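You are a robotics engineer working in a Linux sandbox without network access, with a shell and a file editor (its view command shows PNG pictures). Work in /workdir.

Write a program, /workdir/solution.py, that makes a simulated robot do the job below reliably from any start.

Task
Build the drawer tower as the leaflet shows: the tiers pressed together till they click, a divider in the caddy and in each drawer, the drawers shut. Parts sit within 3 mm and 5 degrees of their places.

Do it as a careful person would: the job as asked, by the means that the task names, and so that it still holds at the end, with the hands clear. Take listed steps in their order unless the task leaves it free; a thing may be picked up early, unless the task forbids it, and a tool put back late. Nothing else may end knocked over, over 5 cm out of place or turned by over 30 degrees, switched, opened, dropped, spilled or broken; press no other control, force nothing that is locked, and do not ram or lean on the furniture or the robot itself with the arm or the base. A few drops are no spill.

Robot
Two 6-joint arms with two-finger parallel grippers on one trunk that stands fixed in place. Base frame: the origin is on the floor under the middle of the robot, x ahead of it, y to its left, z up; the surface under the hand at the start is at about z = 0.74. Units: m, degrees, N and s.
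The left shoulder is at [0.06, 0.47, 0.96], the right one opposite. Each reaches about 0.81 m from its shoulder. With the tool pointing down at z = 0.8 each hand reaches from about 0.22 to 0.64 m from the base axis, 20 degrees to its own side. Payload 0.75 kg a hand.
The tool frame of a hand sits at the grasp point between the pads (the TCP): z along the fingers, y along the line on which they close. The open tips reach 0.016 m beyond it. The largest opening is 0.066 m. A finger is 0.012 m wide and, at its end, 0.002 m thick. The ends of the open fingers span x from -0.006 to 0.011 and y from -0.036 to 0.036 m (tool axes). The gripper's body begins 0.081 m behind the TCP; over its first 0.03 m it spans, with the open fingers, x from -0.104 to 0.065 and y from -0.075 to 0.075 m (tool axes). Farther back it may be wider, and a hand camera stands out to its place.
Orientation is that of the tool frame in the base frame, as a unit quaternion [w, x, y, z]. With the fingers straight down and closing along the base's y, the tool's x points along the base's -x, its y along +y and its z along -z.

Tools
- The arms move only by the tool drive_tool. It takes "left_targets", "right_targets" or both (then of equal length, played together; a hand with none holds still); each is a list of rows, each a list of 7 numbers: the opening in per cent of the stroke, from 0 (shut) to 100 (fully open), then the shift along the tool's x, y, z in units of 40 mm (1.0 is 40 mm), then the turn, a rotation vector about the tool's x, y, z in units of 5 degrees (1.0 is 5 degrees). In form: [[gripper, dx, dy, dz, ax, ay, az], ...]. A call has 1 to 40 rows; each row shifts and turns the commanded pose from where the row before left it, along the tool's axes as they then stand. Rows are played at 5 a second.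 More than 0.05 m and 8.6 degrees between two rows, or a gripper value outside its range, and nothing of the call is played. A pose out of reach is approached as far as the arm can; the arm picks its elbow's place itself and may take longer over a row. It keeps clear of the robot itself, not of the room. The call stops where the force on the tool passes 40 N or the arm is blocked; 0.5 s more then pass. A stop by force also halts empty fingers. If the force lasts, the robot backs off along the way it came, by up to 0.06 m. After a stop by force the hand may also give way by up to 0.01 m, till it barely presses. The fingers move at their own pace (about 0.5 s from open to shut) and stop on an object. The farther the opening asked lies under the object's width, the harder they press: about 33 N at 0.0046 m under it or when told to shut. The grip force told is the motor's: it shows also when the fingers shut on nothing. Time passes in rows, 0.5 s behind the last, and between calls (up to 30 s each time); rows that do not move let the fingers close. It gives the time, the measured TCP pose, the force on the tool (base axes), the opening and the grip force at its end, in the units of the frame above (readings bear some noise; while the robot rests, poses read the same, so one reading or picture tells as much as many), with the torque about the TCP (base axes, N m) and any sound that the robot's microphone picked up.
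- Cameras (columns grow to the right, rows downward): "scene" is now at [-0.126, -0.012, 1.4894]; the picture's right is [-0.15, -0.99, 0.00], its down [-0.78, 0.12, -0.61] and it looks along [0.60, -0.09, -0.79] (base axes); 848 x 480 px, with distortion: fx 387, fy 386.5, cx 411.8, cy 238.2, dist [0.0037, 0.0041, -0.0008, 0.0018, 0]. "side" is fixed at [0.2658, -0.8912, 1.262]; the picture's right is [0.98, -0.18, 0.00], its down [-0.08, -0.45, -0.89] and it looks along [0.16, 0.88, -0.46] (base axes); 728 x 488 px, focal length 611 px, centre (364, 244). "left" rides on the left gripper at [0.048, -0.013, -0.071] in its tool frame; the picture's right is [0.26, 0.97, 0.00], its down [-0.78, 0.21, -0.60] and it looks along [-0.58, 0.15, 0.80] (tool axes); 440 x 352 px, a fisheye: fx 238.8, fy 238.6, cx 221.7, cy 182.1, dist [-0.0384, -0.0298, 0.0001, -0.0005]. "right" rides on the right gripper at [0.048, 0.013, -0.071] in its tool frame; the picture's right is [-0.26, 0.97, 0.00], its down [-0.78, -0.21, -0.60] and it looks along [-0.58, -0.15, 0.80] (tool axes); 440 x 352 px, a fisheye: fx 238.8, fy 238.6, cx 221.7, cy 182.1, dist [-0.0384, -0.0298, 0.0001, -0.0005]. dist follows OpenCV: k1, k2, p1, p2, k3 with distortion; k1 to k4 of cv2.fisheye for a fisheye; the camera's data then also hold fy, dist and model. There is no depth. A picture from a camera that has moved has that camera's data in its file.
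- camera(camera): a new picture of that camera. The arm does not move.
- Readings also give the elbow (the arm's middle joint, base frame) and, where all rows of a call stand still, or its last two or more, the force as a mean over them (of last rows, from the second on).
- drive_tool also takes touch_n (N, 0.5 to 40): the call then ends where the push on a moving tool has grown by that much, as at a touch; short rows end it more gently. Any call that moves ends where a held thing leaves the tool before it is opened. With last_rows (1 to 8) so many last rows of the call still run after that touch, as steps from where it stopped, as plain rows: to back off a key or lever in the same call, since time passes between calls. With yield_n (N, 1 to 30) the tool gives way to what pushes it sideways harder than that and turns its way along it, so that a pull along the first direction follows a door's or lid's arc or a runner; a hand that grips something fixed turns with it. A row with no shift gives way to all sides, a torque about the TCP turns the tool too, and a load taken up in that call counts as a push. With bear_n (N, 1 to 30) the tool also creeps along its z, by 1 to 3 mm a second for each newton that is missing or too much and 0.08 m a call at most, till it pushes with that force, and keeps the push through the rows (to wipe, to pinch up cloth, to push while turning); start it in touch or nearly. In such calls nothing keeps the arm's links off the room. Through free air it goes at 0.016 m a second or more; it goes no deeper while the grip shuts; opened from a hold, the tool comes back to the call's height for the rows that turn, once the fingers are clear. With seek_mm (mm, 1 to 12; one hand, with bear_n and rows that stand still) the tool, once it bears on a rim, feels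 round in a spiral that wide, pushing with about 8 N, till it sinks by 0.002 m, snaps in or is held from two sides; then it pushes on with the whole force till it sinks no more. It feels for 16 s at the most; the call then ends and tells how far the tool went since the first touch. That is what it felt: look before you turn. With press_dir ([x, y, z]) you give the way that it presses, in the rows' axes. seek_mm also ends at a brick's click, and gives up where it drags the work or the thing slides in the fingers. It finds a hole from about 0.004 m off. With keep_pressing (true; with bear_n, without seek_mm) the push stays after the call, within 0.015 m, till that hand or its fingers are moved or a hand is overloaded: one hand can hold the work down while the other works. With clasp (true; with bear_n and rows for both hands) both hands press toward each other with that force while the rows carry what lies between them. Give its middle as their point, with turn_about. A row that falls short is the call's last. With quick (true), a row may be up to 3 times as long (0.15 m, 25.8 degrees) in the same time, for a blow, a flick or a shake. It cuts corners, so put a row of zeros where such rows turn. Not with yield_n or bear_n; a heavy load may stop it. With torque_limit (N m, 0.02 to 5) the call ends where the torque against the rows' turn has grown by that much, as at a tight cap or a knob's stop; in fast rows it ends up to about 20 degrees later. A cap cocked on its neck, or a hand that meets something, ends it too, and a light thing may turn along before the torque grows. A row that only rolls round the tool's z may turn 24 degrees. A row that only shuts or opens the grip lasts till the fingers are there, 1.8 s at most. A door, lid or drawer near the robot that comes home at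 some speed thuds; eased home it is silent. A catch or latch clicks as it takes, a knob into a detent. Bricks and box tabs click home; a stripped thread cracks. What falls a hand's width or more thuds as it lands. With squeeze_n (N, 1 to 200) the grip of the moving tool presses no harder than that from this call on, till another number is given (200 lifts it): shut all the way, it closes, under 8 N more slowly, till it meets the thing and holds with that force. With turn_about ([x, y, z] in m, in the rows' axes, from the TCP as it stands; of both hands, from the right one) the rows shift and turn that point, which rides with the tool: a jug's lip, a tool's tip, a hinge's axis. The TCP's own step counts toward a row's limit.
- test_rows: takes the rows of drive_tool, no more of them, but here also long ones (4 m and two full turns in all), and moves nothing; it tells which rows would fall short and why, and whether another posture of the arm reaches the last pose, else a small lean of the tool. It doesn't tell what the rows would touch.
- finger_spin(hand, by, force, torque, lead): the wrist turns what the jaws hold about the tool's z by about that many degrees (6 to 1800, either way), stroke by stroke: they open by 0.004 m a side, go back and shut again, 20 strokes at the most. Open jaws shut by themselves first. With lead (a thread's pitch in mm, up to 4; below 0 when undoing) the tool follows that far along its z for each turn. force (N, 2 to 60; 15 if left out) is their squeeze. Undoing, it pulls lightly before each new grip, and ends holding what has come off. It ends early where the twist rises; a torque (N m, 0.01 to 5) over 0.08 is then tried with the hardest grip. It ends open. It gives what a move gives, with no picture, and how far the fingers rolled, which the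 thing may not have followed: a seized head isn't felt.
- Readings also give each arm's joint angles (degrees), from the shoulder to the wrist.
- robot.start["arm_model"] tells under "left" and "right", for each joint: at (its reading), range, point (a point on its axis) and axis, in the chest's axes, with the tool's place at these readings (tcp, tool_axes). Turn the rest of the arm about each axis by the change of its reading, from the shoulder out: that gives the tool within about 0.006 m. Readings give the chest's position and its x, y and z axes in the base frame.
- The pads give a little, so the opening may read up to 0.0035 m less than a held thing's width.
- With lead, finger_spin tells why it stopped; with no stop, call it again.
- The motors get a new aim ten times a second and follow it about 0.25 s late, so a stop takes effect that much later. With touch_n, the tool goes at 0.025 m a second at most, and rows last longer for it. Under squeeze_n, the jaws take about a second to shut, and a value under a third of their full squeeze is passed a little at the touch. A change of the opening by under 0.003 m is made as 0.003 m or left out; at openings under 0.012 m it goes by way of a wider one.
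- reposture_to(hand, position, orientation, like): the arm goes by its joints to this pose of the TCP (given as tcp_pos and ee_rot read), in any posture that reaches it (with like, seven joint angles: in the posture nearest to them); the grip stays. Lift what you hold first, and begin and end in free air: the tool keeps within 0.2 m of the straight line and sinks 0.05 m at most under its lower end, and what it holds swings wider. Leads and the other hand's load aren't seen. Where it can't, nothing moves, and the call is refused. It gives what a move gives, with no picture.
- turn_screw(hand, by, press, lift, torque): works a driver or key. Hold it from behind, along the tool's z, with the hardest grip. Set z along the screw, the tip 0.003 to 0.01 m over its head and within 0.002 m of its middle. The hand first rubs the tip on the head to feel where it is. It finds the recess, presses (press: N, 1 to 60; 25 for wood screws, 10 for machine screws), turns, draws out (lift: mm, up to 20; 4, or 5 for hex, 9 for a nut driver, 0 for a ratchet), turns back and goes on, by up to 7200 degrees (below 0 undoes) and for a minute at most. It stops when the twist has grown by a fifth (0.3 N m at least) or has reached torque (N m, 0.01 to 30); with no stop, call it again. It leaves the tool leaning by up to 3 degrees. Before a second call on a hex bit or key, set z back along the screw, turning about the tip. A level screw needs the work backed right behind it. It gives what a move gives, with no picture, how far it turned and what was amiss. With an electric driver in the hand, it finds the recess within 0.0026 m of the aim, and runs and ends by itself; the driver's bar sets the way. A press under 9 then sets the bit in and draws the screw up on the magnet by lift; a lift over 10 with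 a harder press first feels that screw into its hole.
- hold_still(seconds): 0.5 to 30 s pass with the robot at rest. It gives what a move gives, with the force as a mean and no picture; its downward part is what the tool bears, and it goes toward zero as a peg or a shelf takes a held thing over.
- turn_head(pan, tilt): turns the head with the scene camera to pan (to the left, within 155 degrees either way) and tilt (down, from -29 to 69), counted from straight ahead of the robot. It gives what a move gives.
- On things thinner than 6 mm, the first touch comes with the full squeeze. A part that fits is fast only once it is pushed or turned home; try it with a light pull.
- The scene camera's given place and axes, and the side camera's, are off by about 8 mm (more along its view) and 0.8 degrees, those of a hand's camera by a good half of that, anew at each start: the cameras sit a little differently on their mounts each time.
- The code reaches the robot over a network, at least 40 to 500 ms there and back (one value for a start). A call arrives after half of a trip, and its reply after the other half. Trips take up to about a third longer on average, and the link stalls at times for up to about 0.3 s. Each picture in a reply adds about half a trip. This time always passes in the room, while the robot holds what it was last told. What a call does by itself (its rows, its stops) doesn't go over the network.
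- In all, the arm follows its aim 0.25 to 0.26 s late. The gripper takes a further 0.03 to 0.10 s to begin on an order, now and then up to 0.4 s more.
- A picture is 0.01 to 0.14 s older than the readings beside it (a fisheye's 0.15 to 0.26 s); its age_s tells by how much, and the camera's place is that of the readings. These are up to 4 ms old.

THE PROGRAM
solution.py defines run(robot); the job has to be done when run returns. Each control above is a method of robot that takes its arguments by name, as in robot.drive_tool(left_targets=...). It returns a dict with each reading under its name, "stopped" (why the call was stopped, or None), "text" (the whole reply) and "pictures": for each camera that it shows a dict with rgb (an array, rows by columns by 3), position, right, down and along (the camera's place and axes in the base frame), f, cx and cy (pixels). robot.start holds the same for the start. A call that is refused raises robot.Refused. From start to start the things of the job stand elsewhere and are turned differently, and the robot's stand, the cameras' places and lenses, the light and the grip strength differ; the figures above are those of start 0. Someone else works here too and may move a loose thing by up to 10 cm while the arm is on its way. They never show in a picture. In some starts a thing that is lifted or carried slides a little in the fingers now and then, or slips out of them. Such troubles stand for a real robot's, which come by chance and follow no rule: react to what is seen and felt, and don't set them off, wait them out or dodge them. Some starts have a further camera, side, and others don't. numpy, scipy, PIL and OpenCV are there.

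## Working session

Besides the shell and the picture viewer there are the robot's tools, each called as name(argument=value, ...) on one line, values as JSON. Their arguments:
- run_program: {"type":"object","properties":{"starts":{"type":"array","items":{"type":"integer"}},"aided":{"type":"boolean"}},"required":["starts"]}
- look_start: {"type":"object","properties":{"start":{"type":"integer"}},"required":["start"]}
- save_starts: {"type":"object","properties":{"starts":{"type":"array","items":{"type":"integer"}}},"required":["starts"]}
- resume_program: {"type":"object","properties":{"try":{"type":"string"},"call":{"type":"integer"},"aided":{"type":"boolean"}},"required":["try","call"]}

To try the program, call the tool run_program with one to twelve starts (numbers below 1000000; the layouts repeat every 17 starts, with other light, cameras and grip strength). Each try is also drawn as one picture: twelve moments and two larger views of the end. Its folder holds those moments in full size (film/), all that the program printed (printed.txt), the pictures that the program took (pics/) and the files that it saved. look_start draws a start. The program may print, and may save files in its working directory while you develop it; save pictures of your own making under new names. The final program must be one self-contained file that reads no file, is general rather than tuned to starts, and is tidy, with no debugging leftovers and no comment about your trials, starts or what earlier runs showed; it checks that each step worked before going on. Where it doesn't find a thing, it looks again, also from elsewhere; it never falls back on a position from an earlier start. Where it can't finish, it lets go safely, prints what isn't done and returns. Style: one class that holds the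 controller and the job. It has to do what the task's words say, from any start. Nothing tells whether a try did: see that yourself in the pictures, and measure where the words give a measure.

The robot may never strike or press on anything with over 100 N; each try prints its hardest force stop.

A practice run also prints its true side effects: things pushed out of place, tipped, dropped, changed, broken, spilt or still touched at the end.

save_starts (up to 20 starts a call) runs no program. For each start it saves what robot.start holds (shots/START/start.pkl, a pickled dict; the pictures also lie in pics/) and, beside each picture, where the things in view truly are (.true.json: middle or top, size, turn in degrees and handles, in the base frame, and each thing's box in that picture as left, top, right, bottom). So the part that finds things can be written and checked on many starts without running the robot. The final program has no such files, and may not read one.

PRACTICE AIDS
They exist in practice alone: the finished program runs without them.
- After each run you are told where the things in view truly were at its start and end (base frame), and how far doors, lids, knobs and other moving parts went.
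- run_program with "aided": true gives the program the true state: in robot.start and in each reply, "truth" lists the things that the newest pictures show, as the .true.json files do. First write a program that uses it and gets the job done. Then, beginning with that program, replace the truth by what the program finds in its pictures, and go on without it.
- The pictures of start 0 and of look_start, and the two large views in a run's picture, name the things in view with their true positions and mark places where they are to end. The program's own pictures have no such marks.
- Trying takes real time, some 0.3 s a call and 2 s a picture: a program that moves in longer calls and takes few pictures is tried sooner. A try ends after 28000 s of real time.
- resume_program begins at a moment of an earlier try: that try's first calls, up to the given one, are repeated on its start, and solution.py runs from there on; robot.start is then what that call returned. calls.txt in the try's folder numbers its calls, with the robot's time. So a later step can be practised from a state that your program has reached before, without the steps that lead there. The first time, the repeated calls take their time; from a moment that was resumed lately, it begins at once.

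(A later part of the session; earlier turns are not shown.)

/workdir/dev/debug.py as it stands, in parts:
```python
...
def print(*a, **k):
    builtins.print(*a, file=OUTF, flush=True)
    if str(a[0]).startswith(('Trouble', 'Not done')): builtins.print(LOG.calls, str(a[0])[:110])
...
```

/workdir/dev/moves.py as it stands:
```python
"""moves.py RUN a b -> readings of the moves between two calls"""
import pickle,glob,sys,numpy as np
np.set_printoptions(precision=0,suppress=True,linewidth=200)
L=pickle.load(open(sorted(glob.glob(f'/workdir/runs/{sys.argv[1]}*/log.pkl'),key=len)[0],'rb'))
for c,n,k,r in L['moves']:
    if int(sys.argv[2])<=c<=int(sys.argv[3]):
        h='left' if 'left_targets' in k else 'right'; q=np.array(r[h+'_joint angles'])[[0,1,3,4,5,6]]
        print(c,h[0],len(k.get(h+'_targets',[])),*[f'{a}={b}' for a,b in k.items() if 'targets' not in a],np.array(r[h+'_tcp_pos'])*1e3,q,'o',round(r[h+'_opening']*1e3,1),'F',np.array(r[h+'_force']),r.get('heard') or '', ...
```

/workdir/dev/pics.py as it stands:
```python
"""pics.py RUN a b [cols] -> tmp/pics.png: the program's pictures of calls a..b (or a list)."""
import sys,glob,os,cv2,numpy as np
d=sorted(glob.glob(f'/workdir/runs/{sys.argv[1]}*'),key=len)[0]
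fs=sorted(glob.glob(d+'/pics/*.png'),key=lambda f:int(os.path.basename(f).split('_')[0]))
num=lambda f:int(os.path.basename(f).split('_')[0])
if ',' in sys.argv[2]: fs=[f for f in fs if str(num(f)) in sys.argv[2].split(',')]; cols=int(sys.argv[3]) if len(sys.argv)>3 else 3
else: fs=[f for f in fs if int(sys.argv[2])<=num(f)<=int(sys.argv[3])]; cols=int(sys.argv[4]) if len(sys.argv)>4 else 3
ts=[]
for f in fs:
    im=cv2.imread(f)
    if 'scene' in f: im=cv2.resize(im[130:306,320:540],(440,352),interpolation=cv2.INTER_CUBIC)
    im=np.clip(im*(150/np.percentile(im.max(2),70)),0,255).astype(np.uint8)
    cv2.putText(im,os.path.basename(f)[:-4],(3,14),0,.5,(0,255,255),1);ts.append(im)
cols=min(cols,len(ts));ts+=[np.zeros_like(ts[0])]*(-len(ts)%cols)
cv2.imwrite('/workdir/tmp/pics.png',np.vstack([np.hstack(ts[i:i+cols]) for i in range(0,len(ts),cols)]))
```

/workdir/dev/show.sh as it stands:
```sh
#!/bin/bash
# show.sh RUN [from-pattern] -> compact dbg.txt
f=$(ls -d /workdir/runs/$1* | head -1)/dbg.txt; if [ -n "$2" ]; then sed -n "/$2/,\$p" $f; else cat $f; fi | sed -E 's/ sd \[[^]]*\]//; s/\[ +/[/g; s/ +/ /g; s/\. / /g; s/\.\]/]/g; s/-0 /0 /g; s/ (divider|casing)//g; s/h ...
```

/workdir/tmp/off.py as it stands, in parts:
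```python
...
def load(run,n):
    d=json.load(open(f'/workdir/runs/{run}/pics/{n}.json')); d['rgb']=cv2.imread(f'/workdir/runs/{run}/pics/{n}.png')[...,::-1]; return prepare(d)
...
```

```bash
cd /workdir && W=170 dev/show.sh 053_start180 "add_tier \['teal" | head -120; cat dev/debug.py | head -120
```

```text
== add_tier ['teal', 'pink']: call 380 t 872.7
 c382 p99 f262 scene white: ok 0.68/75 s0 [-0.1 1.2 0.3 0 -0.1 -0.2] 
 c382 p99 f263 scene teal: ok 0.64/43 s0 [0.1 -0.1 -0.1 0 0 0 ] T [-3 1.5 -1.4] 0.5 0.0/0
 c382 p99 f264 scene caddy: ok 0.68/40 s0 [-0.1 0 0 0 0 0 ] T [-1.6 1.4 1.1] 1.2 11.2/11
 c382 p99 f265 scene drawer 3: ok 0.67/34 s0 [0 0 0 0 0.1 0 ] T [-6.7 1.7 -1.5] 1.1 11.6/12
- c382 stack ['teal', 'pink']
- c382 pick ['teal']
 c384 p100 f266 right teal: ok 0.83/122 s0 [-1.7 1.1 0.2 0 0.1 0.1] T [-3.1 1.4 -1.4] 0.5 0.1/0
 c386 p101 f267 right teal: ok 0.81/143 s0 [0 -0.3 0.6 0 0 0 ] T [-3 1.4 -1.4] 0.5 0.1/0
 !! 394 ['stopped in row 10 (right hand): the held thing left the tool; the commanded pose is now the measured one']
Trouble: the teal has slipped out of the fingers.
== get_clear: call 394 t 905.3
 c396 p102 f268 scene caddy: ok 0.68/40 s0 [-0.1 0 0 0 0 0 ] T [-1.6 1.3 1.1] 1.2 11.2/11
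 c396 p102 f269 scene drawer 3: ok 0.67/34 s0 [0 -0.1 0 0 0 0 ] T [-6.7 1.7 -1.4] 1.0 11.6/12
- c396 find ['white']
- c396 inspect ['white']
 c398 p103 f270 right white: ok 0.72/162 0.72/162 s0 [-0.2 0.7 -0.5 0.3 0.1 0.3] T [-3.6 0.9 -0.1] 0.1 0.2/0
- c398 find ['teal']
- c400 inspect ['teal']
 lead teal 0.01 
 c402 p105 f277 right teal: ok 0.70/125 0.70/125 s0 [0 0.4 -1 0.2 0.2 -0.3] T [-1.8 0.3 -1.4] 0.7 0.0/0
 lead teal 0.09 
 c404 p106 f281 right teal: ok 0.74/127 s0 [-0.7 0.4 -0.9 0.1 0.1 0.2] T [-1.8 0.3 -1.4] 0.8 0.0/0
 lead teal 0.14 
 c406 p107 f284 right teal: ok 0.70/119 0.70/119 s0 [-2 2.1 -1.4 0.3 0.3 0 ] T [-1.9 0.2 -1.4] 0.8 0.0/0
- c406 stack ['teal', 'pink']
- c406 pick ['teal']
 c408 p108 f286 right teal: ok 0.81/109 s0 [0.6 0.5 0.4 0 -0.1 0.2] T [-2.1 0.3 -1.5] 0.9 0.0/0
 c410 p109 f287 right teal: ok 0.76/149 s0 [0.7 -0.7 1.8 -0.3 -0.2 -0.1] T [-2.2 0.3 -1.4] 0.8 0.0/0
 c420 p110 f288 left white: ok 0.69/152 0.69/152 s0 [0.1 1.1 -0.7 0.1 -0.1 -0.1] T [-3.5 0.9 -0.1] -0.0 0.2/0
 c423 p111 f290 left teal: ok 0.63/117 0.63/117 s0 [1.6 -1 -1.7 -0.8 1.1 0 ] T [-6.3 1.4 -1.8] 0.1 2.5/1
> c423 rel [-1.6 -4.4 72.2 -1.4 2 0.2] off [3 -0.7 -0.8]
- c423 align ['teal', 'pink']
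 c425 p112 f292 left teal: ok 0.61/124 0.64/126 s0 [-0.2 -0.1 0.1 0 0.1 0 ] T [-5.7 1.6 -1.4] -0.0 2.9/1
> c425 rel [-4.2 -3.9 73.7 -2.1 1.8 0.1] off [2.4 -0.8 -0.4]
- c425 align ['teal', 'pink']
 c431 p113 f294 left teal: ok 0.62/119 0.62/120 s0 [-2.5 1.2 -1.1 0.1 0 -0.2] T [-3.3 0.6 -1.9] 0.7 3.4/2
> c431 rel [-5.6 -3 67.1 -2.7 1.8 -0.2] off [-0.1 0.2 -1 ]
- c439 release ['teal', 'pink']
 c442 p114 f296 left teal: ok 0.70/99 0.70/99 s0 [1.4 -2.7 -0.5 -0.8 -1.7 0.8] T [-3.6 -0.1 -3.5] 0.8 2.1/3
- c442 press ['teal']
Trouble: the teal does not click.
== get_clear: call 457 t 1049.1
 c459 p115 f298 scene teal: ok 0.75/29 s0 [-0.3 -0.4 0.9 0 -0.3 0.2] T [-4.3 0.4 -2.9] 1.0 2.3/3
 c459 p115 f299 scene caddy: ok 0.68/40 s0 [0 0 0 0 0 -0] T [-1.5 1.4 1.3] 1.1 11.2/11
 c459 p115 f300 scene drawer 3: ok 0.67/34 s0 [0 0 0 0 0 -0] T [-6.7 1.8 -1.1] 1.0 11.7/12
- c459 find ['white']
- c459 inspect ['white']
 c461 p116 f301 right teal: ok 0.67/114 0.66/114 s0 [0 -0.3 1.8 0.7 -0.5 -0.6] T [-4.7 0 -2.5] 0.6 2.5/3
 c461 p116 f303 right white: ok 0.70/86 0.71/88 s0 [-2.2 1.5 -0.5 0.1 0.1 0.2] T [-4.7 -1.1 0.4] 0.5 0.2/0
- c461 stack ['teal', 'pink']
- c461 pick ['teal']
 c463 p117 f305 right teal: ok 0.81/112 s0 [0.5 -0.1 0.8 -0.1 -0.3 -0.2] T [-4.8 0.3 -2.2] 0.5 2.6/3
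 c465 p118 f306 right teal: ok 0.81/141 s0 [-0.2 0.1 1 0.1 0.1 0 ] T [-4.7 0.3 -2.2] 0.5 2.5/3
 c475 p119 f307 left white: ok 0.74/152 s0 [-0.5 -1.5 0 -0.1 0.1 -0.3] T [-4.7 -0.9 0.3] 0.3 0.2/0
 c477 p120 f308 left teal: ok 0.69/123 0.69/123 s0 [1.8 -0.7 -0.4 -0.9 1 0.8] T [-6.7 0.6 -1.1] 1.1 2.6/1
> c477 rel [-2.6 -3 75.6 -1.6 2.1 0.9] off [2 -1.4 -0.5]
- c477 align ['teal', 'pink']
 c479 p121 f310 left teal: ok 0.69/120 0.69/120 s0 [0.2 0.3 0.3 0 0 0.1] T [-6.4 1.6 -1.8] 1.4 2.5/1
> c479 rel [-3.9 -3.9 73.8 -1.6 2 0.2] off [1.7 -2.3 -1.2]
- c479 align ['teal', 'pink']
 c486 p122 f312 left teal: ok 0.67/108 0.67/108 s0 [0.1 0.2 -0.4 0 0 0.1] T [-6 0.6 -1.6] 1.4 2.1/0
> c486 rel [-4.1 -5.9 68 -1.5 1.6 0.2] off [1.4 -1.4 -1 ]
- c493 release ['teal', 'pink']
 c496 p123 f314 left teal: ok 0.69/106 0.69/106 s0 [-0.5 -0.5 4.6 2.4 0.6 0.1] T [-4.9 1.6 2.3] 1.3 2.4/3
Trouble: the teal sits on the rim of the pink.
== get_clear: call 496 t 1135.7
 c499 p124 f316 scene teal: ok 0.77/30 s0 [0.8 0.6 -0.9 0 -0.2 0 ] T [-5.6 1 1.4] 1.3 2.4/3
 c499 p124 f317 scene caddy: ok 0.68/40 s0 [0 0 0 0 0 -0] T [-1.9 1 1.5] 1.1 11.1/11
 c499 p124 f318 scene drawer 3: ok 0.67/34 s0 [0.1 0 0 0 0 0 ] T [-6.4 1.5 -1 ] 0.9 11.7/12
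- c499 find ['white']
- c499 inspect ['white']
 c501 p125 f319 right teal: ok 0.66/116 0.66/114 s0 [-1.5 1.1 -1.5 0.1 -0.3 -0.7] T [-5.6 1 1.4] 1.1 2.4/3
 c501 p125 f321 right white: ok 0.69/76 0.69/76 s0 [-0.8 -3.6 1.4 0 0.1 0.7] T [-5.7 1.4 0.6] 0.8 0.2/0
- c501 stack ['teal', 'pink']
- c501 pick ['teal']
 c503 p126 f323 right teal: ok 0.82/102 s0 [-1.1 0.6 -0.6 -0.1 -0.1 -0.2] T [-5.3 1.1 0.2] 1.1 2.3/3
 c505 p127 f324 right teal: ok 0.81/129 s0 [-0.3 0.4 0 0 0 -0.1] T [-5.3 1 0.2] 1.1 2.3/3
Trouble: the teal has slipped out of the fingers.
== get_clear: call 512 t 1178.9
 !! 513 ['stopped in row 1 (right hand): the held thing left the tool; the commanded pose is now the measured one']
 c515 p128 f325 scene caddy: ok 0.68/40 s0 [0 0 0 0 0 -0] T [-2 1 1.5] 1.1 11.2/11
 c515 p128 f326 scene drawer 3: ok 0.67/34 s0 [0.1 -0.1 0 0 0 0 ] T [-6.5 1.6 -1.1] 0.8 11.7/12
- c515 find ['white']
- c515 inspect ['white']
 lead teal 0.08 flipped
 c517 p129 f329 right teal: ok 0.71/63 0.75/52 s0 [-0.7 -0.3 8 -0.1 -0.6 1.7] T [-8 -5.8 -96.7] 178.0 0.3/11
 c517 p129 f331 right white: NO 0.38/79 0.33/153 s0 [0 0 0 0 0 0] T [-5.7 -0.4 0.5] -0.2 0.2/0
 c519 p130 f335 right teal: NO 0.21/38 0.31/35 s0 [0 0 0 0 0 0] T [-20 -17.8 -97.7] 166.0 0.3/0
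 c519 p130 f337 right white: NO 0.25/136 0.38/116 s0 [0 0 0 0 0 0] T [-12.7 -14.4 0.5] -12.2 0.2/0
 c521 p131 f341 right teal: NO 0.14/78 0.19/50 s0 [0 0 0 0 0 0] T [-20 -17.8 -97.7] 166.0 0.3/0
 c521 p131 f343 right white: NO 0.17/144 0.47/113 s0 [0 0 0 0 0 0] T [-12.7 -14.4 0.5] -12.2 0.2/0
 c523 p132 f345 scene white: NO 0.27/46 0.50/66 s0 [0 0 0 0 0 0] 
- c523 inspect ['white']
 c525 p133 f349 right teal: NO 0.20/64 0.00/0 s0 [0 0 0 0 0 0] T [-20 -17.8 -97.7] 166.0 0.3/0
 c525 p133 f351 right white: ok 0.31/146 0.63/118 s0 [-8.6 -14.8 0.5 0 0.2 12.3] T [-5.1 -0.6 0.4] 0.1 0.2/0
- c525 stack ['teal', 'pink']
- c525 relocate ['teal']
Trouble: there is no way to bring the teal to a free place.
== get_clear: call 525 t 1223.7
 c527 p134 f353 scene teal: NO 0.25/17 s0 [0 0 0 0 0 0] T [-20 -17.8 -97.7] 166.0 0.3/0
 c527 p134 f354 scene caddy: ok 0.68/40 s0 [0 0 0 0 0 -0] T [-1.9 1.1 1.5] 1.1 11.2/11
 c527 p134 f355 scene drawer 3: ok 0.67/34 s0 [0.1 0 0 0 0 0 ] T [-6.5 1.7 -1 ] 0.8 11.7/12
- c527 find ['white']
- c527 inspect ['white']
 c529 p135 f358 right teal: ok 0.23/73 0.74/57 s0 [9.9 15.6 7.4 -0.3 -0.7 11.6] T [-8.8 -6.4 -96.6] 175.5 0.8/4
 c529 p135 f360 right white: ok 0.44/94 0.39/100 s0 [2.4 1.2 -1.1 -0.2 -0.4 0 ] T [-5.7 -2.2 0.1] 0.1 0.3/0
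 c531 p136 f364 right teal: NO 0.18/59 0.46/23 s0 [0 0 0 0 0 0] T [-10.1 -16.4 -96.4] 168.8 0.9/4
 c531 p136 f366 right white: ok 0.30/134 0.54/108 s0 [-7 -12.8 0.5 0 0 7.7] T [-3.6 0.9 0.1] -0.2 0.3/0
 c533 p137 f370 right teal: ok 0.49/91 0.77/80 s0 [6.3 11.1 2.8 -0.3 -0.3 7.7] T [-7.4 -4.9 -96.5] 176.3 1.3/4
 c533 p137 f372 right white: ok 0.43/95 0.43/92 s0 [0.4 2 -0.3 0.3 0 1.8] T [-3 0.1 0.2] 1.0 0.4/0
 c535 p138 f374 scene white: NO 0.37/52 0.43/62 s0 [0 0 0 0 0 0] 
- c535 inspect ['white']
 c537 p139 f376 left white: ok 0.51/129 0.58/122 s0 [2.3 0.7 -8.3 -2.3 -0.5 1 ] T [4.3 -5.1 0.4] 0.3 1.1/0
 c537 p139 f380 left teal: ok 0.44/18 0.55/13 s0 [-0.5 -5.4 -0.1 -0.1 0 4 ] T [-2 -2 -95.4] 178.6 1.2/3
- c537 stack ['teal', 'pink']
- c537 relocate ['teal']
Trouble: there is no way to bring the teal to a free place.
== get_clear: call 537 t 1266.9
 c539 p140 f382 scene teal: ok 0.56/11 s0 [-1.6 1.6 -0.1 0.1 0 -0.2] T [-4.2 -1.1 -95.5] 178.4 1.1/3


# ======== debugging layer (dev only)
import pickle, time, traceback, os, builtins
RESUME = None
OUTF = open('dbg.txt', 'w')
def print(*a, **k):
    builtins.print(*a, file=OUTF, flush=True)
    if str(a[0]).startswith(('Trouble', 'Not done')): builtins.print(LOG.calls, str(a[0])[:110])
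np.set_printoptions(precision=2, suppress=True, linewidth=200)
KNAME = {id(k): n for n, k in KINDS.items()}
LOG = Record(pics=[], fits=[], calls=0, tag='', truth=None, moves=[], drives=[], t=0)
_locate, _prepare = locate, prepare
def show6(s): return np.round(s / spread(1, 1), 1)
def prepare(data):
    pic = _prepare(data); pic.index = len(LOG.pics); LOG.pics.append(({**data, 'rgb': cv2.imencode('.jpg', np.asarray(data['rgb'], np.uint8), [cv2.IMWRITE_JPEG_QUALITY, 97, cv2.IMWRITE_JPEG_SAMPLING_FACTOR, cv2.IMWRITE_JPEG_SAMPLING_FACTOR_444])[1]}, LOG.truth)); return pic
def locate(pic, group, others, guesses, covariance):
    t = time.process_time(); fit = _locate(pic, group, others, guesses, covariance)
    LOG.fits.append(dict(pic=pic.index, group=[(KNAME[id(k)], T) for k, T in group], others=[(KNAME[id(k)], T) for k, T in others],
                         guesses=guesses, cov=covariance, T=fit and fit.T, score=fit and fit.score, size=fit and fit.size, tag=LOG.tag, secs=time.process_time() - t))
    return fit
class Spy:
    def __init__(s, robot): s._r = robot; s.start = robot.start; s.Refused = robot.Refused; LOG.truth = robot.start.get('truth')
    def __getattr__(s, name):
        def call(**k):
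            r = getattr(s._r, name)(**k); LOG.calls += 1
            if name == 'camera': LOG.truth = r.get('truth')
            else:
                LOG.t = r.get('t'); LOG.moves.append((LOG.calls, name, k, {a: b for a, b in r.items() if a not in ('pictures', 'truth')}))
                odd = [l for l in r['text'].split('\n') if l and not l.startswith(('left_', 'right_', 't:', 'chest', 'head pan', 'left joints allow', 'right joints allow', 'stops so far'))]
                if odd: print('   !!', LOG.calls, odd)
            return r
        return call
class Debug(TowerBuilder):
    def truth_error(s, name):
        node = s.nodes[name]; sort = node.sort
        if sort == 'holder': name = s.family(name)[-1]; node = s.nodes[name]; sort = node.sort
        if not LOG.truth or sort == 'holder': return ''
        things = LOG.truth['things'] if isinstance(LOG.truth, dict) else LOG.truth
        if isinstance(things, dict): things = [t for v in things.values() for t in (v['things'] if isinstance(v, dict) else v)]
        c = apply(s.place(name), {'drawer': [0, -.0118, .02], 'shut drawer': [0, -.0118, .02], 'caddy': [0, 0, .0285]}.get(sort, (node.kind.low + node.kind.high) / 2))
        near = [t for t in things if all(w in t['name'] for w in sort.replace('shut', '').split())]
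        if not near: return ''
        t = min(near, key=lambda t: np.linalg.norm(c - t['centre'])); m = 180 if 'divider' in sort else 360
        s.terr = (c - t['centre']) * 1e3
        return f"T {np.round((c - t['centre']) * 1e3, 1)} {(heading(s.place(name)) / DEG - t['yaw'] + m / 2) % m - m / 2:.1f} {np.arccos(min(1, s.place(name)[2, 2])) / DEG:.1f}/{t['tilt']}"
    def measure(s, pic, name, *a, **k):
        LOG.tag = name; n = len(LOG.fits); before = s.place(name, pic.camera); sd = np.sqrt(np.diag(s.doubt(name, pic.camera)))
        s.surprise = 0; ok = super().measure(pic, name, *a, **k)
        print(f"  c{LOG.calls} p{pic.index} f{n} {pic.camera[:5]} {name}: {'ok' if ok else 'NO'}", ' '.join(f"{f['score'] or 0:.2f}/{f['size'] or 0:.0f}" for f in LOG.fits[n:]),
              f's{s.surprise:.0f}', show6(gap(before, s.place(name, pic.camera))), 'sd', show6(sd), s.truth_error(name))
        return ok
    def orient(s, pic, name):
        before = s.nodes[name].lead; T = s.nodes[name].T; super().orient(pic, name)
        if s.nodes[name].lead != before: print(f"  lead {name} {s.nodes[name].lead:.2f}", 'flipped' * bool(abs(T - s.nodes[name].T).max() > 1))
    def drive(s, hand, path, *a, **k):
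        arm = s.arms[hand]; before = arm.q, arm.way, arm.aim
        r = super().drive(hand, path, *a, **k)
        LOG.drives.append((LOG.calls, hand, *before, np.array(path), arm.q, arm.way, arm.aim)); return r
    def observe(s, name, target, *a):
        T = super().observe(name, target, *a); e = []
        for n in (name, target if target in TIERS else s.nodes[target].parent):
            s.terr = None; s.truth_error(n); e.append(s.terr)
        print(f'> c{LOG.calls} rel', show6(gap(pose(), T @ (turn('z', np.pi) if T[0, 0] < 0 else pose()))), 'off', None if e[0] is None or e[1] is None else np.round((e[0] - e[1]) @ s.place(target)[:3, :3], 1))
        return T
    def sight(s, *a):
        T = super().sight(*a); print('>>> sight', None if T is None else np.round(apply(T, DIVIDER_ENDS)[:, 1:].T.ravel() * 1e3, 1)); return T
    def checkpoint(s, tag):
        print(f'== {tag}: call {LOG.calls} t {LOG.t}')
        state = {k: v for k, v in s.__dict__.items() if k != 'robot' and not callable(v)}
        state['nodes'] = {k: Record(**{**vars(n), 'kind': None}) for k, n in s.nodes.items()}
        pickle.dump(state, open(f'state_{LOG.calls}.pkl', 'wb'))
    def restore(s, path):
        s.__dict__.update(pickle.load(open(path, 'rb')))
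        for n in s.nodes.values(): n.kind = KINDS.get(n.sort); n.T = pose(Rotation.from_matrix(n.T[:3, :3]).as_matrix(), n.T[:3, 3])
        if not hasattr(s, 'backdrop'): s.backdrop = s.place('board') @ shift(y=0.3)
def traced_method(name):
    def method(s, *a, **k):
        if name == 'attempt': s.checkpoint(f'{a[0].__name__} {list(a[1:])}')
        elif name == 'get_clear': s.checkpoint('get_clear')
        else: print(f'- c{LOG.calls} {name}', [x for x in a if isinstance(x, str)])
        return getattr(TowerBuilder, name)(s, *a, **k)
    method.__name__ = name
    return method
STEPS = ('attempt', 'fit_drawer', 'fit_divider', 'stack', 'shut', 'press', 'get_clear', 'find', 'set_down')
for _n in STEPS + ('push_knob', 'regrip', 'swing_board', 'finish', 'inspect', 'pick', 'put', 'relocate', 'align', 'release', 'recover'):
    if hasattr(TowerBuilder, _n) and _n not in Debug.__dict__: setattr(Debug, _n, traced_method(_n))
def run(robot):
    t = time.process_time()
    if RESUME:
        b = Debug.__new__(Debug); b.robot = Spy(robot); b.restore(RESUME); LOG.calls = int(RESUME.split('_')[-1][:-4])
    else: b = Debug(Spy(robot))
    try: experiment(b)
    except Exception: print(traceback.format_exc()[-700:]); builtins.print(traceback.format_exc().splitlines()[-1])
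    b.checkpoint('end'); print('cpu', time.process_time() - t, 'pics', len(LOG.pics))
    pickle.dump(LOG.__dict__, open('log.pkl', 'wb'))
def experiment(b): b.build()
```

```bash
cd /workdir && python dev/moves.py 053_start180 431 458 | cut -c1-170; python dev/pics.py 053_start180 113 116
```

```text
432 r 1 [412. -71. 909.] [48. 37. 64.  2. 76. 49.] o 2.3 F [13. 14. -2.]  
433 r 1 [411. -72. 903.] [48. 37. 66.  2. 75. 49.] o 2.3 F [13. 15. -2.]  
434 r 1 [411. -72. 896.] [48. 37. 67.  3. 73. 48.] o 2.3 F [13. 14. -4.]  
435 r 1 [412. -72. 896.] [48. 37. 67.  2. 73. 49.] o 2.3 F [ 5.  5. -7.]  
436 r 1 [411. -72. 898.] [48. 36. 67.  2. 73. 48.] o 2.3 F [ 5.  6. -7.]  
437 r 3 [414. -69. 898.] [48. 38. 64.  2. 75. 49.] o 2.3 F [-12. -13.  -2.]  
438 r 7 [406. -76. 896.] [48. 36. 69.  1. 73. 50.] o 2.3 F [14. 16. -2.]  
439 r 3 [406. -75. 894.] [48. 38. 65.  2. 77. 48.] o 2.3 F [-11. -10.   2.]  
440 r 1 [406. -75. 894.] [48. 38. 65.  2. 77. 48.] o 16.4 F [-8. -8.  0.]  
441 r 6 [408. -77. 942.] [48. 36. 59.  2. 84. 48.] o 16.4 F [ 2.  3. -6.]  
443 l 30 [ 327.  441. 1082.] [  7. -27. 113.  -1.  78.   7.] o 66.1 F [ 8. -1.  6.]  
444 r 9 [403. -16. 949.] [53. 38. 54.  1. 77.  1.] o 0.0 F [-10. -14.  -2.]  
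445 r 9 [403. -15. 885.] [53. 40. 63.  1. 66.  0.] o 0.0 F [1. 1. 4.]  
446 r 1 [402. -16. 880.] [53. 41. 63.  1. 66.  1.] o 0.0 F [1. 1. 4.]  
447 r 1 [401. -16. 875.] [53. 41. 64.  1. 64.  1.] o 0.0 F [2. 2. 4.]  
448 r 1 [403. -15. 875.] [53. 41. 64.  1. 64.  0.] o 0.0 F [ 5.  7. 10.]  
449 r 2 [403. -14. 875.] [53. 41. 64.  1. 64.  1.] o 0.0 F [-10. -13.   5.]  
450 r 2 [403. -14. 874.] [53. 41. 64.  1. 64.  1.] o 0.0 F [ 5.  8. 18.]  
451 r 2 [403. -15. 874.] [53. 41. 64.  1. 64.  1.] o 0.0 F [ 7. 10. 18.]  
452 r 2 [403. -15. 874.] [53. 41. 64.  1. 64.  1.] o 0.0 F [-0.  1. 21.]  
453 r 2 [403. -15. 874.] [53. 41. 64.  0. 64.  1.] o 0.0 F [ 0.  1. 25.]  
454 r 2 [402. -15. 874.] [53. 41. 64.  0. 64.  1.] o 0.0 F [ 9. 12. 30.]  
455 r 2 [402. -15. 874.] [53. 41. 64.  0. 64.  1.] o 0.0 F [10. 14. 32.]  
456 r 6 [403. -14. 875.] [53. 41. 64.  1. 63.  1.] o 0.0 F [-0. -0. -3.]  
457 r 10 [401. -14. 948.] [53. 38. 55.  1. 76.  1.] o 0.0 F [ 3.  3. -5.]  
458 r 30 [ 328. -441. 1083.] [  7. -27. 113.  -1.  78.   7.] o 0.0 F [ 7. -0.  3.]  Traceback (most recent call last):
  File "/workdir/dev/pics.py", line 14, in <module>
    cols=min(cols,len(ts));ts+=[np.zeros_like(ts[0])]*(-len(ts)%cols)
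                                              ~~^^^
IndexError: list index out of range
```

View /workdir/tmp/pics.png

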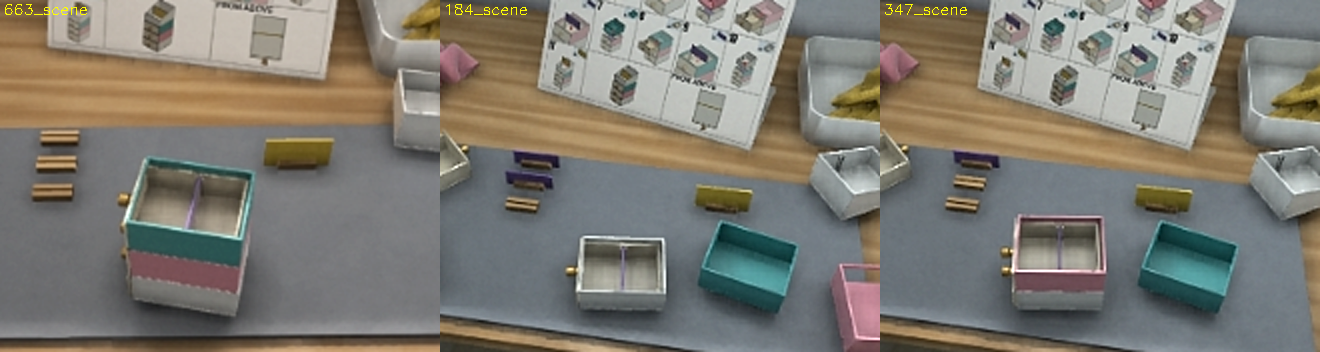

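```bash
cd /workdir && cat dev/pics.py; python dev/pics.py 053_start180 431,442,461,463,465,496 && echo ok
```

```text
"""pics.py RUN a b [cols] -> tmp/pics.png: the program's pictures of calls a..b (or a list)."""
import sys,glob,os,cv2,numpy as np
d=sorted(glob.glob(f'/workdir/runs/{sys.argv[1]}*'),key=len)[0]
fs=sorted(glob.glob(d+'/pics/*.png'),key=lambda f:int(os.path.basename(f).split('_')[0]))
num=lambda f:int(os.path.basename(f).split('_')[0])
if ',' in sys.argv[2]: fs=[f for f in fs if str(num(f)) in sys.argv[2].split(',')]; cols=int(sys.argv[3]) if len(sys.argv)>3 else 3
else: fs=[f for f in fs if int(sys.argv[2])<=num(f)<=int(sys.argv[3])]; cols=int(sys.argv[4]) if len(sys.argv)>4 else 3
ts=[]
for f in fs:
    im=cv2.imread(f)
    if 'scene' in f: im=cv2.resize(im[130:306,320:540],(440,352),interpolation=cv2.INTER_CUBIC)
    im=np.clip(im*(150/np.percentile(im.max(2),70)),0,255).astype(np.uint8)
    cv2.putText(im,os.path.basename(f)[:-4],(3,14),0,.5,(0,255,255),1);ts.append(im)
cols=min(cols,len(ts));ts+=[np.zeros_like(ts[0])]*(-len(ts)%cols)
cv2.imwrite('/workdir/tmp/pics.png',np.vstack([np.hstack(ts[i:i+cols]) for i in range(0,len(ts),cols)]))
ok
```

View /workdir/tmp/pics.png

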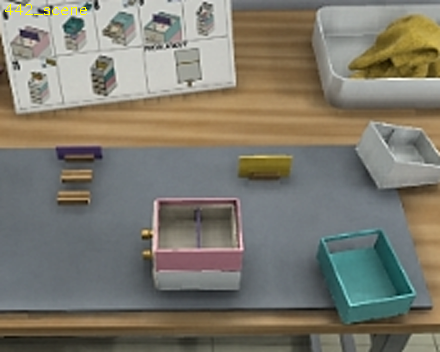

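```bash
cd /workdir && ls runs/053_start180/pics | grep png | sort -n | sed -n '110,135p' | tr '\n' ' '; python dev/ov.py 053_start180 p113 p114 p116 p117 p118 p123 && echo ok
```

```text
456_right.png 467_left.png 470_left.png 472_left.png 478_left.png 489_left.png 507_scene.png 509_right.png 511_right.png 513_right.png 523_left.png 525_left.png 528_left.png 535_left.png 545_left.png 548_scene.png 550_right.png 552_right.png 554_right.png 564_scene.png 566_right.png 568_right.png 570_right.png 572_scene.png 574_right.png 576_scene.png ok
```

View /workdir/tmp/ov.png

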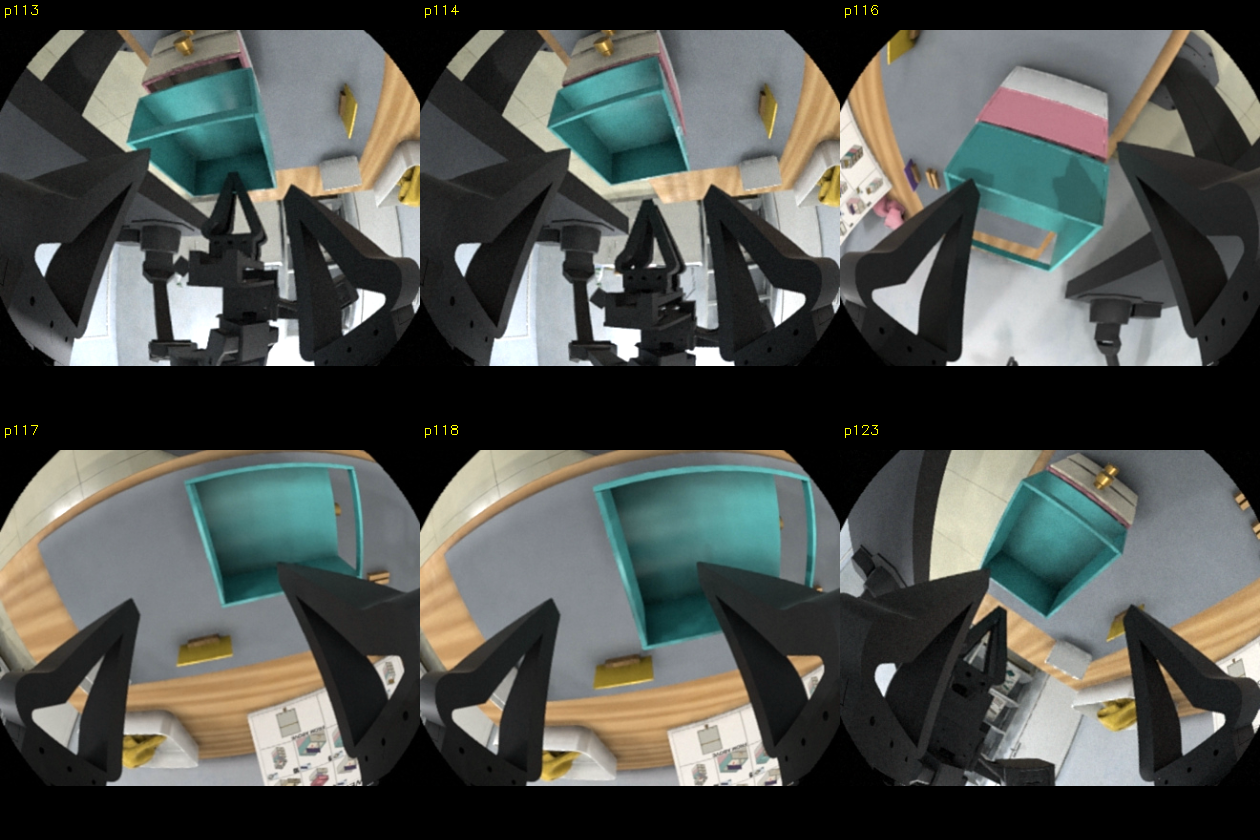

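```bash
cd /workdir && cat > tmp/rel.py <<'E'
import sys,pickle,glob,numpy as np
sys.path.insert(0,'/workdir')
run=sorted(glob.glob(f'runs/{sys.argv[1]}*'),key=len)[0]
L=pickle.load(open(run+'/log.pkl','rb'))
a,b=sys.argv[2],sys.argv[3]
def things(t):
    th=t['things'] if isinstance(t,dict) and 'things' in t else t
    if isinstance(th,dict): th=[x for v in th.values() for x in (v['things'] if isinstance(v,dict) else v)]
    return th
for i in range(int(sys.argv[4]),min(len(L['pics']),int(sys.argv[5])+1)):
    th=things(L['pics'][i][1])
    A=[t for t in th if a in t['name']];B=[t for t in th if b in t['name']]
    if not A or not B: print(i,'-');continue
    B=B[0];A=min(A,key=lambda t:np.linalg.norm(np.subtract(t['centre'],B['centre'])*[1,1,3]))
    y=np.radians(B['yaw']);R=np.array([[np.cos(y),np.sin(y),0],[-np.sin(y),np.cos(y),0],[0,0,1]])
    print(i,np.round(R@np.subtract(A['centre'],B['centre'])*1e3,1),'yaw',round((A['yaw']-B['yaw']+180)%360-180,1),'tilt',A['tilt'],B['tilt'],'B',np.round(np.array(B['centre'])*1e3),B['yaw'])
E
python tmp/rel.py 053_start180 teal pink 110 132; sed -n 1,200p dev/src/1_geometry.py | grep -n -i -A14 "casing\b" | sed -n 1,70p
```

```text
110 [ 74. 370. 235.] yaw 1.0 tilt 15 0 B [404. -17. 825.] 180.0
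111 [-4. -3. 73.] yaw 0.0 tilt 1 0 B [404. -17. 825.] 180.0
112 [-6. -2. 74.] yaw 0.0 tilt 1 0 B [404. -17. 825.] 180.0
113 [-5. -2. 68.] yaw -1.0 tilt 2 0 B [404. -17. 825.] 180.0
114 [ 2.  0. 49.] yaw 0.0 tilt 3 0 B [404. -17. 825.] 180.0
115 [ 1.  0. 49.] yaw 0.0 tilt 3 0 B [404. -17. 825.] 180.0
116 [ 1.  0. 49.] yaw 0.0 tilt 3 0 B [404. -17. 825.] 180.0
117 [ 1.  0. 49.] yaw 0.0 tilt 3 0 B [404. -17. 825.] 180.0
118 [ 1.  0. 49.] yaw 0.0 tilt 3 0 B [404. -17. 825.] 180.0
119 [ 80. 369. 237.] yaw 1.0 tilt 15 0 B [404. -17. 825.] 180.0
120 [-4. -1. 76.] yaw 0.0 tilt 1 0 B [404. -17. 825.] 180.0
121 [-5. -1. 75.] yaw -1.0 tilt 1 0 B [404. -17. 825.] 180.0
122 [-5. -4. 69.] yaw -1.0 tilt 0 0 B [404. -17. 825.] 180.0
123 [ 1.  2. 48.] yaw -1.0 tilt 3 0 B [404. -19. 825.] -180.0
124 [ 1.  2. 48.] yaw -1.0 tilt 3 0 B [404. -19. 825.] -180.0
125 [ 1.  2. 48.] yaw -1.0 tilt 3 0 B [404. -19. 825.] -180.0
126 [ 1.  2. 48.] yaw -1.0 tilt 3 0 B [404. -19. 825.] -180.0
127 [ 1.  2. 48.] yaw -1.0 tilt 3 0 B [404. -19. 825.] -180.0
128 [-5. 13. 51.] yaw -5.0 tilt 0 0 B [404. -18. 825.] 180.0
129 [-2.  0. 50.] yaw 2.0 tilt 11 0 B [404. -17. 825.] -179.0
130 [-6.4  3.5 51. ] yaw 2.0 tilt 0 0 B [411.  -3. 825.] -167.0
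131 [-6.4  3.5 51. ] yaw 2.0 tilt 0 0 B [411.  -3. 825.] -167.0
132 [-6.4  3.5 51. ] yaw 2.0 tilt 0 0 B [411.  -3. 825.] -167.0
```

```bash
cd /workdir && cat > tmp/drv.py <<'E'
import sys,pickle,glob,numpy as np
run=sorted(glob.glob(f'runs/{sys.argv[1]}*'),key=len)[0]
L=pickle.load(open(run+'/log.pkl','rb'))
np.set_printoptions(precision=2,suppress=True,linewidth=200)
D=np.degrees
for c,hand,q0,w0,a0,path,q1,w1,a1 in L['drives']:
    if int(sys.argv[2])<=c<=int(sys.argv[3]):
        print(c,hand[0],len(path),'want',D(path[-1]-q0)[[0,1,2,4]],'got',D(q1-q0)[[0,1,2,4]],'aim',D(a1-a0)[[0,1,2,4]],'way',w0[[0,1,2,4]].astype(int),w1[[0,1,2,4]].astype(int))
E
python tmp/drv.py 053_start180 426 440; python tmp/drv.py 053_start180 486 494;python dev/moves.py 053_start180 486 496 | cut -c1-170; grep -n "SLACK\b\|^SAG\|^STIFF\|^PLUG\|^TIER" dev/src/1_geometry.py
```

```text
426 r 1 want [ 0.    0.    0.64 -0.74] got [-0.02 -0.08  0.36 -0.53] aim [ 0.    0.    0.64 -0.74] way [-1 -1  1 -1] [-1 -1  1 -1]
427 r 1 want [ 0.    0.    1.07 -1.16] got [ 0.01  0.02  1.08 -1.02] aim [ 0.    0.    1.07 -1.16] way [-1 -1  1 -1] [-1 -1  1 -1]
428 r 1 want [ 0.    0.    0.   -0.18] got [-0.06 -0.1   0.23 -0.32] aim [ 0.    0.    0.   -0.18] way [-1 -1  1 -1] [-1 -1  1 -1]
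429 r 1 want [ 0.    0.    0.   -0.11] got [-0.03  0.07  0.19 -0.56] aim [ 0.    0.    0.   -0.11] way [-1 -1  1 -1] [-1 -1  1 -1]
430 r 1 want [ 0.   -0.17  0.    0.29] got [ 0.02 -0.28  0.01  0.41] aim [ 0.   -0.17  0.    0.73] way [-1 -1  1 -1] [-1 -1  1  1]
432 r 1 want [ 0.    0.    0.82 -0.87] got [-0.03 -0.02  0.56 -0.73] aim [ 0.    0.    0.82 -1.28] way [-1 -1  1  1] [-1 -1  1 -1]
433 r 1 want [ 0.    0.    1.11 -1.22] got [-0.03 -0.06  1.15 -1.09] aim [ 0.    0.    1.11 -1.22] way [-1 -1  1 -1] [-1 -1  1 -1]
434 r 1 want [ 0.    0.    0.87 -1.27] got [-0.03  0.02  1.35 -1.77] aim [ 0.    0.    0.87 -1.27] way [-1 -1  1 -1] [-1 -1  1 -1]
435 r 1 want [ 0.   -0.21  0.    0.  ] got [ 0.    0.01  0.   -0.02] aim [ 0.   -0.21  0.    0.  ] way [-1 -1  1 -1] [-1 -1  1 -1]
436 r 1 want [ 0.   -0.22  0.    0.  ] got [ 0.08 -0.16 -0.01  0.1 ] aim [ 0.   -0.22  0.    0.  ] way [-1 -1  1 -1] [-1 -1  1 -1]
437 r 3 want [ 0.42  1.5  -2.11  1.77] got [ 0.23  1.49 -2.71  2.04] aim [ 0.54  3.33 -2.87  2.19] way [-1 -1  1 -1] [ 1  1 -1  1]
438 r 7 want [ 0.09 -2.16  4.58 -2.09] got [ 0.25 -2.27  4.44 -2.24] aim [ 0.09 -3.99  5.34 -2.51] way [ 1  1 -1  1] [ 1 -1  1 -1]
439 r 3 want [-0.49  2.23 -3.15  3.27] got [-0.3   2.14 -3.58  3.78] aim [-0.62  4.06 -3.92  3.69] way [ 1 -1  1 -1] [-1  1 -1  1]
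440 r 1 want [0. 0. 0. 0.] got [-0.01  0.08 -0.01  0.09] aim [0. 0. 0. 0.] way [-1  1 -1  1] [-1  1 -1  1]
487 r 1 want [ 0.    0.    0.81 -0.61] got [-0.04  0.02  0.84 -0.47] aim [ 0.    0.    1.57 -0.61] way [ 1  1 -1 -1] [ 1  1  1 -1]
488 r 1 want [ 0.    0.    0.77 -1.17] got [ 0.04 -0.11  1.21 -1.64] aim [ 0.    0.    0.77 -1.17] way [ 1  1  1 -1] [ 1  1  1 -1]
489 r 1 want [ 0.    0.    0.61 -0.79] got [ 0.03  0.07 -0.11  0.04] aim [ 0.    0.    0.61 -0.79] way [ 1  1  1 -1] [ 1  1  1 -1]
490 r 1 want [ 0.    0.    0.58 -0.67] got [-0.02  0.03  0.31 -0.34] aim [ 0.    0.    0.58 -0.67] way [ 1  1  1 -1] [ 1  1  1 -1]
491 r 4 want [-0.18 -0.05  1.48 -1.83] got [-0.09 -0.01  1.47 -2.05] aim [-0.31  0.    1.48 -1.83] way [ 1  1  1 -1] [-1  1  1 -1]
492 r 6 want [-0.18 -2.22  3.99 -1.58] got [-0.25 -2.66  4.55 -2.49] aim [-0.18 -4.05  3.99 -1.58] way [-1  1  1 -1] [-1 -1  1 -1]
493 r 3 want [-0.25  2.55 -3.84  4.03] got [-0.3   2.17 -3.91  4.35] aim [-0.25  4.38 -4.58  4.45] way [-1 -1  1 -1] [-1  1 -1  1]
494 r 1 want [0. 0. 0. 0.] got [-0.09  0.68 -0.31  0.27] aim [0. 0. 0. 0.] way [-1  1 -1  1] [-1  1 -1  1]
487 r 1 [411. -71. 908.] [48. 38. 62.  1. 79. 50.] o 2.3 F [2. 3. 3.]  
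488 r 1 [412. -72. 903.] [48. 38. 63.  1. 77. 50.] o 2.3 F [3. 4. 2.]  
489 r 1 [412. -71. 903.] [48. 38. 63.  1. 77. 50.] o 2.3 F [0. 1. 4.]  
490 r 1 [412. -72. 901.] [48. 38. 63.  1. 77. 50.] o 2.3 F [2. 1. 3.]  
491 r 4 [412. -71. 894.] [48. 38. 65.  1. 75. 50.] o 2.3 F [6. 7. 9.]  
492 r 6 [406. -78. 895.] [48. 35. 70.  2. 72. 49.] o 2.3 F [13. 15. -1.]  
493 r 3 [408. -79. 895.] [48. 38. 65.  2. 77. 49.] o 2.3 F [-11. -12.   4.]  
494 r 1 [408. -79. 890.] [48. 38. 65.  2. 77. 49.] o 16.4 F [-10. -11.  -0.]  
495 r 6 [407. -80. 941.] [48. 36. 59.  2. 85. 49.] o 16.4 F [ 2.  3. -6.]  
97:SAG = np.array([0, -0.33, 0.15, 0, -0.12, 0]) * DEG           # a joint's aim less its angle, without friction
98:SLACK = np.array([0.08, 0.72, 0.28, 0.21, 0.19, 0.18]) * DEG  # how far friction keeps a joint behind its aim
99:STIFFNESS = np.array([45, 280, 240, 10, 40, 10])              # N m for each radian between aim and angle
224:TIER, PLUG, FLOOR = 46 * MM, 5 * MM, 2.5 * MM
225:PLUG_CORNER = shift(42.8 * MM, 54.8 * MM, -PLUG)
```

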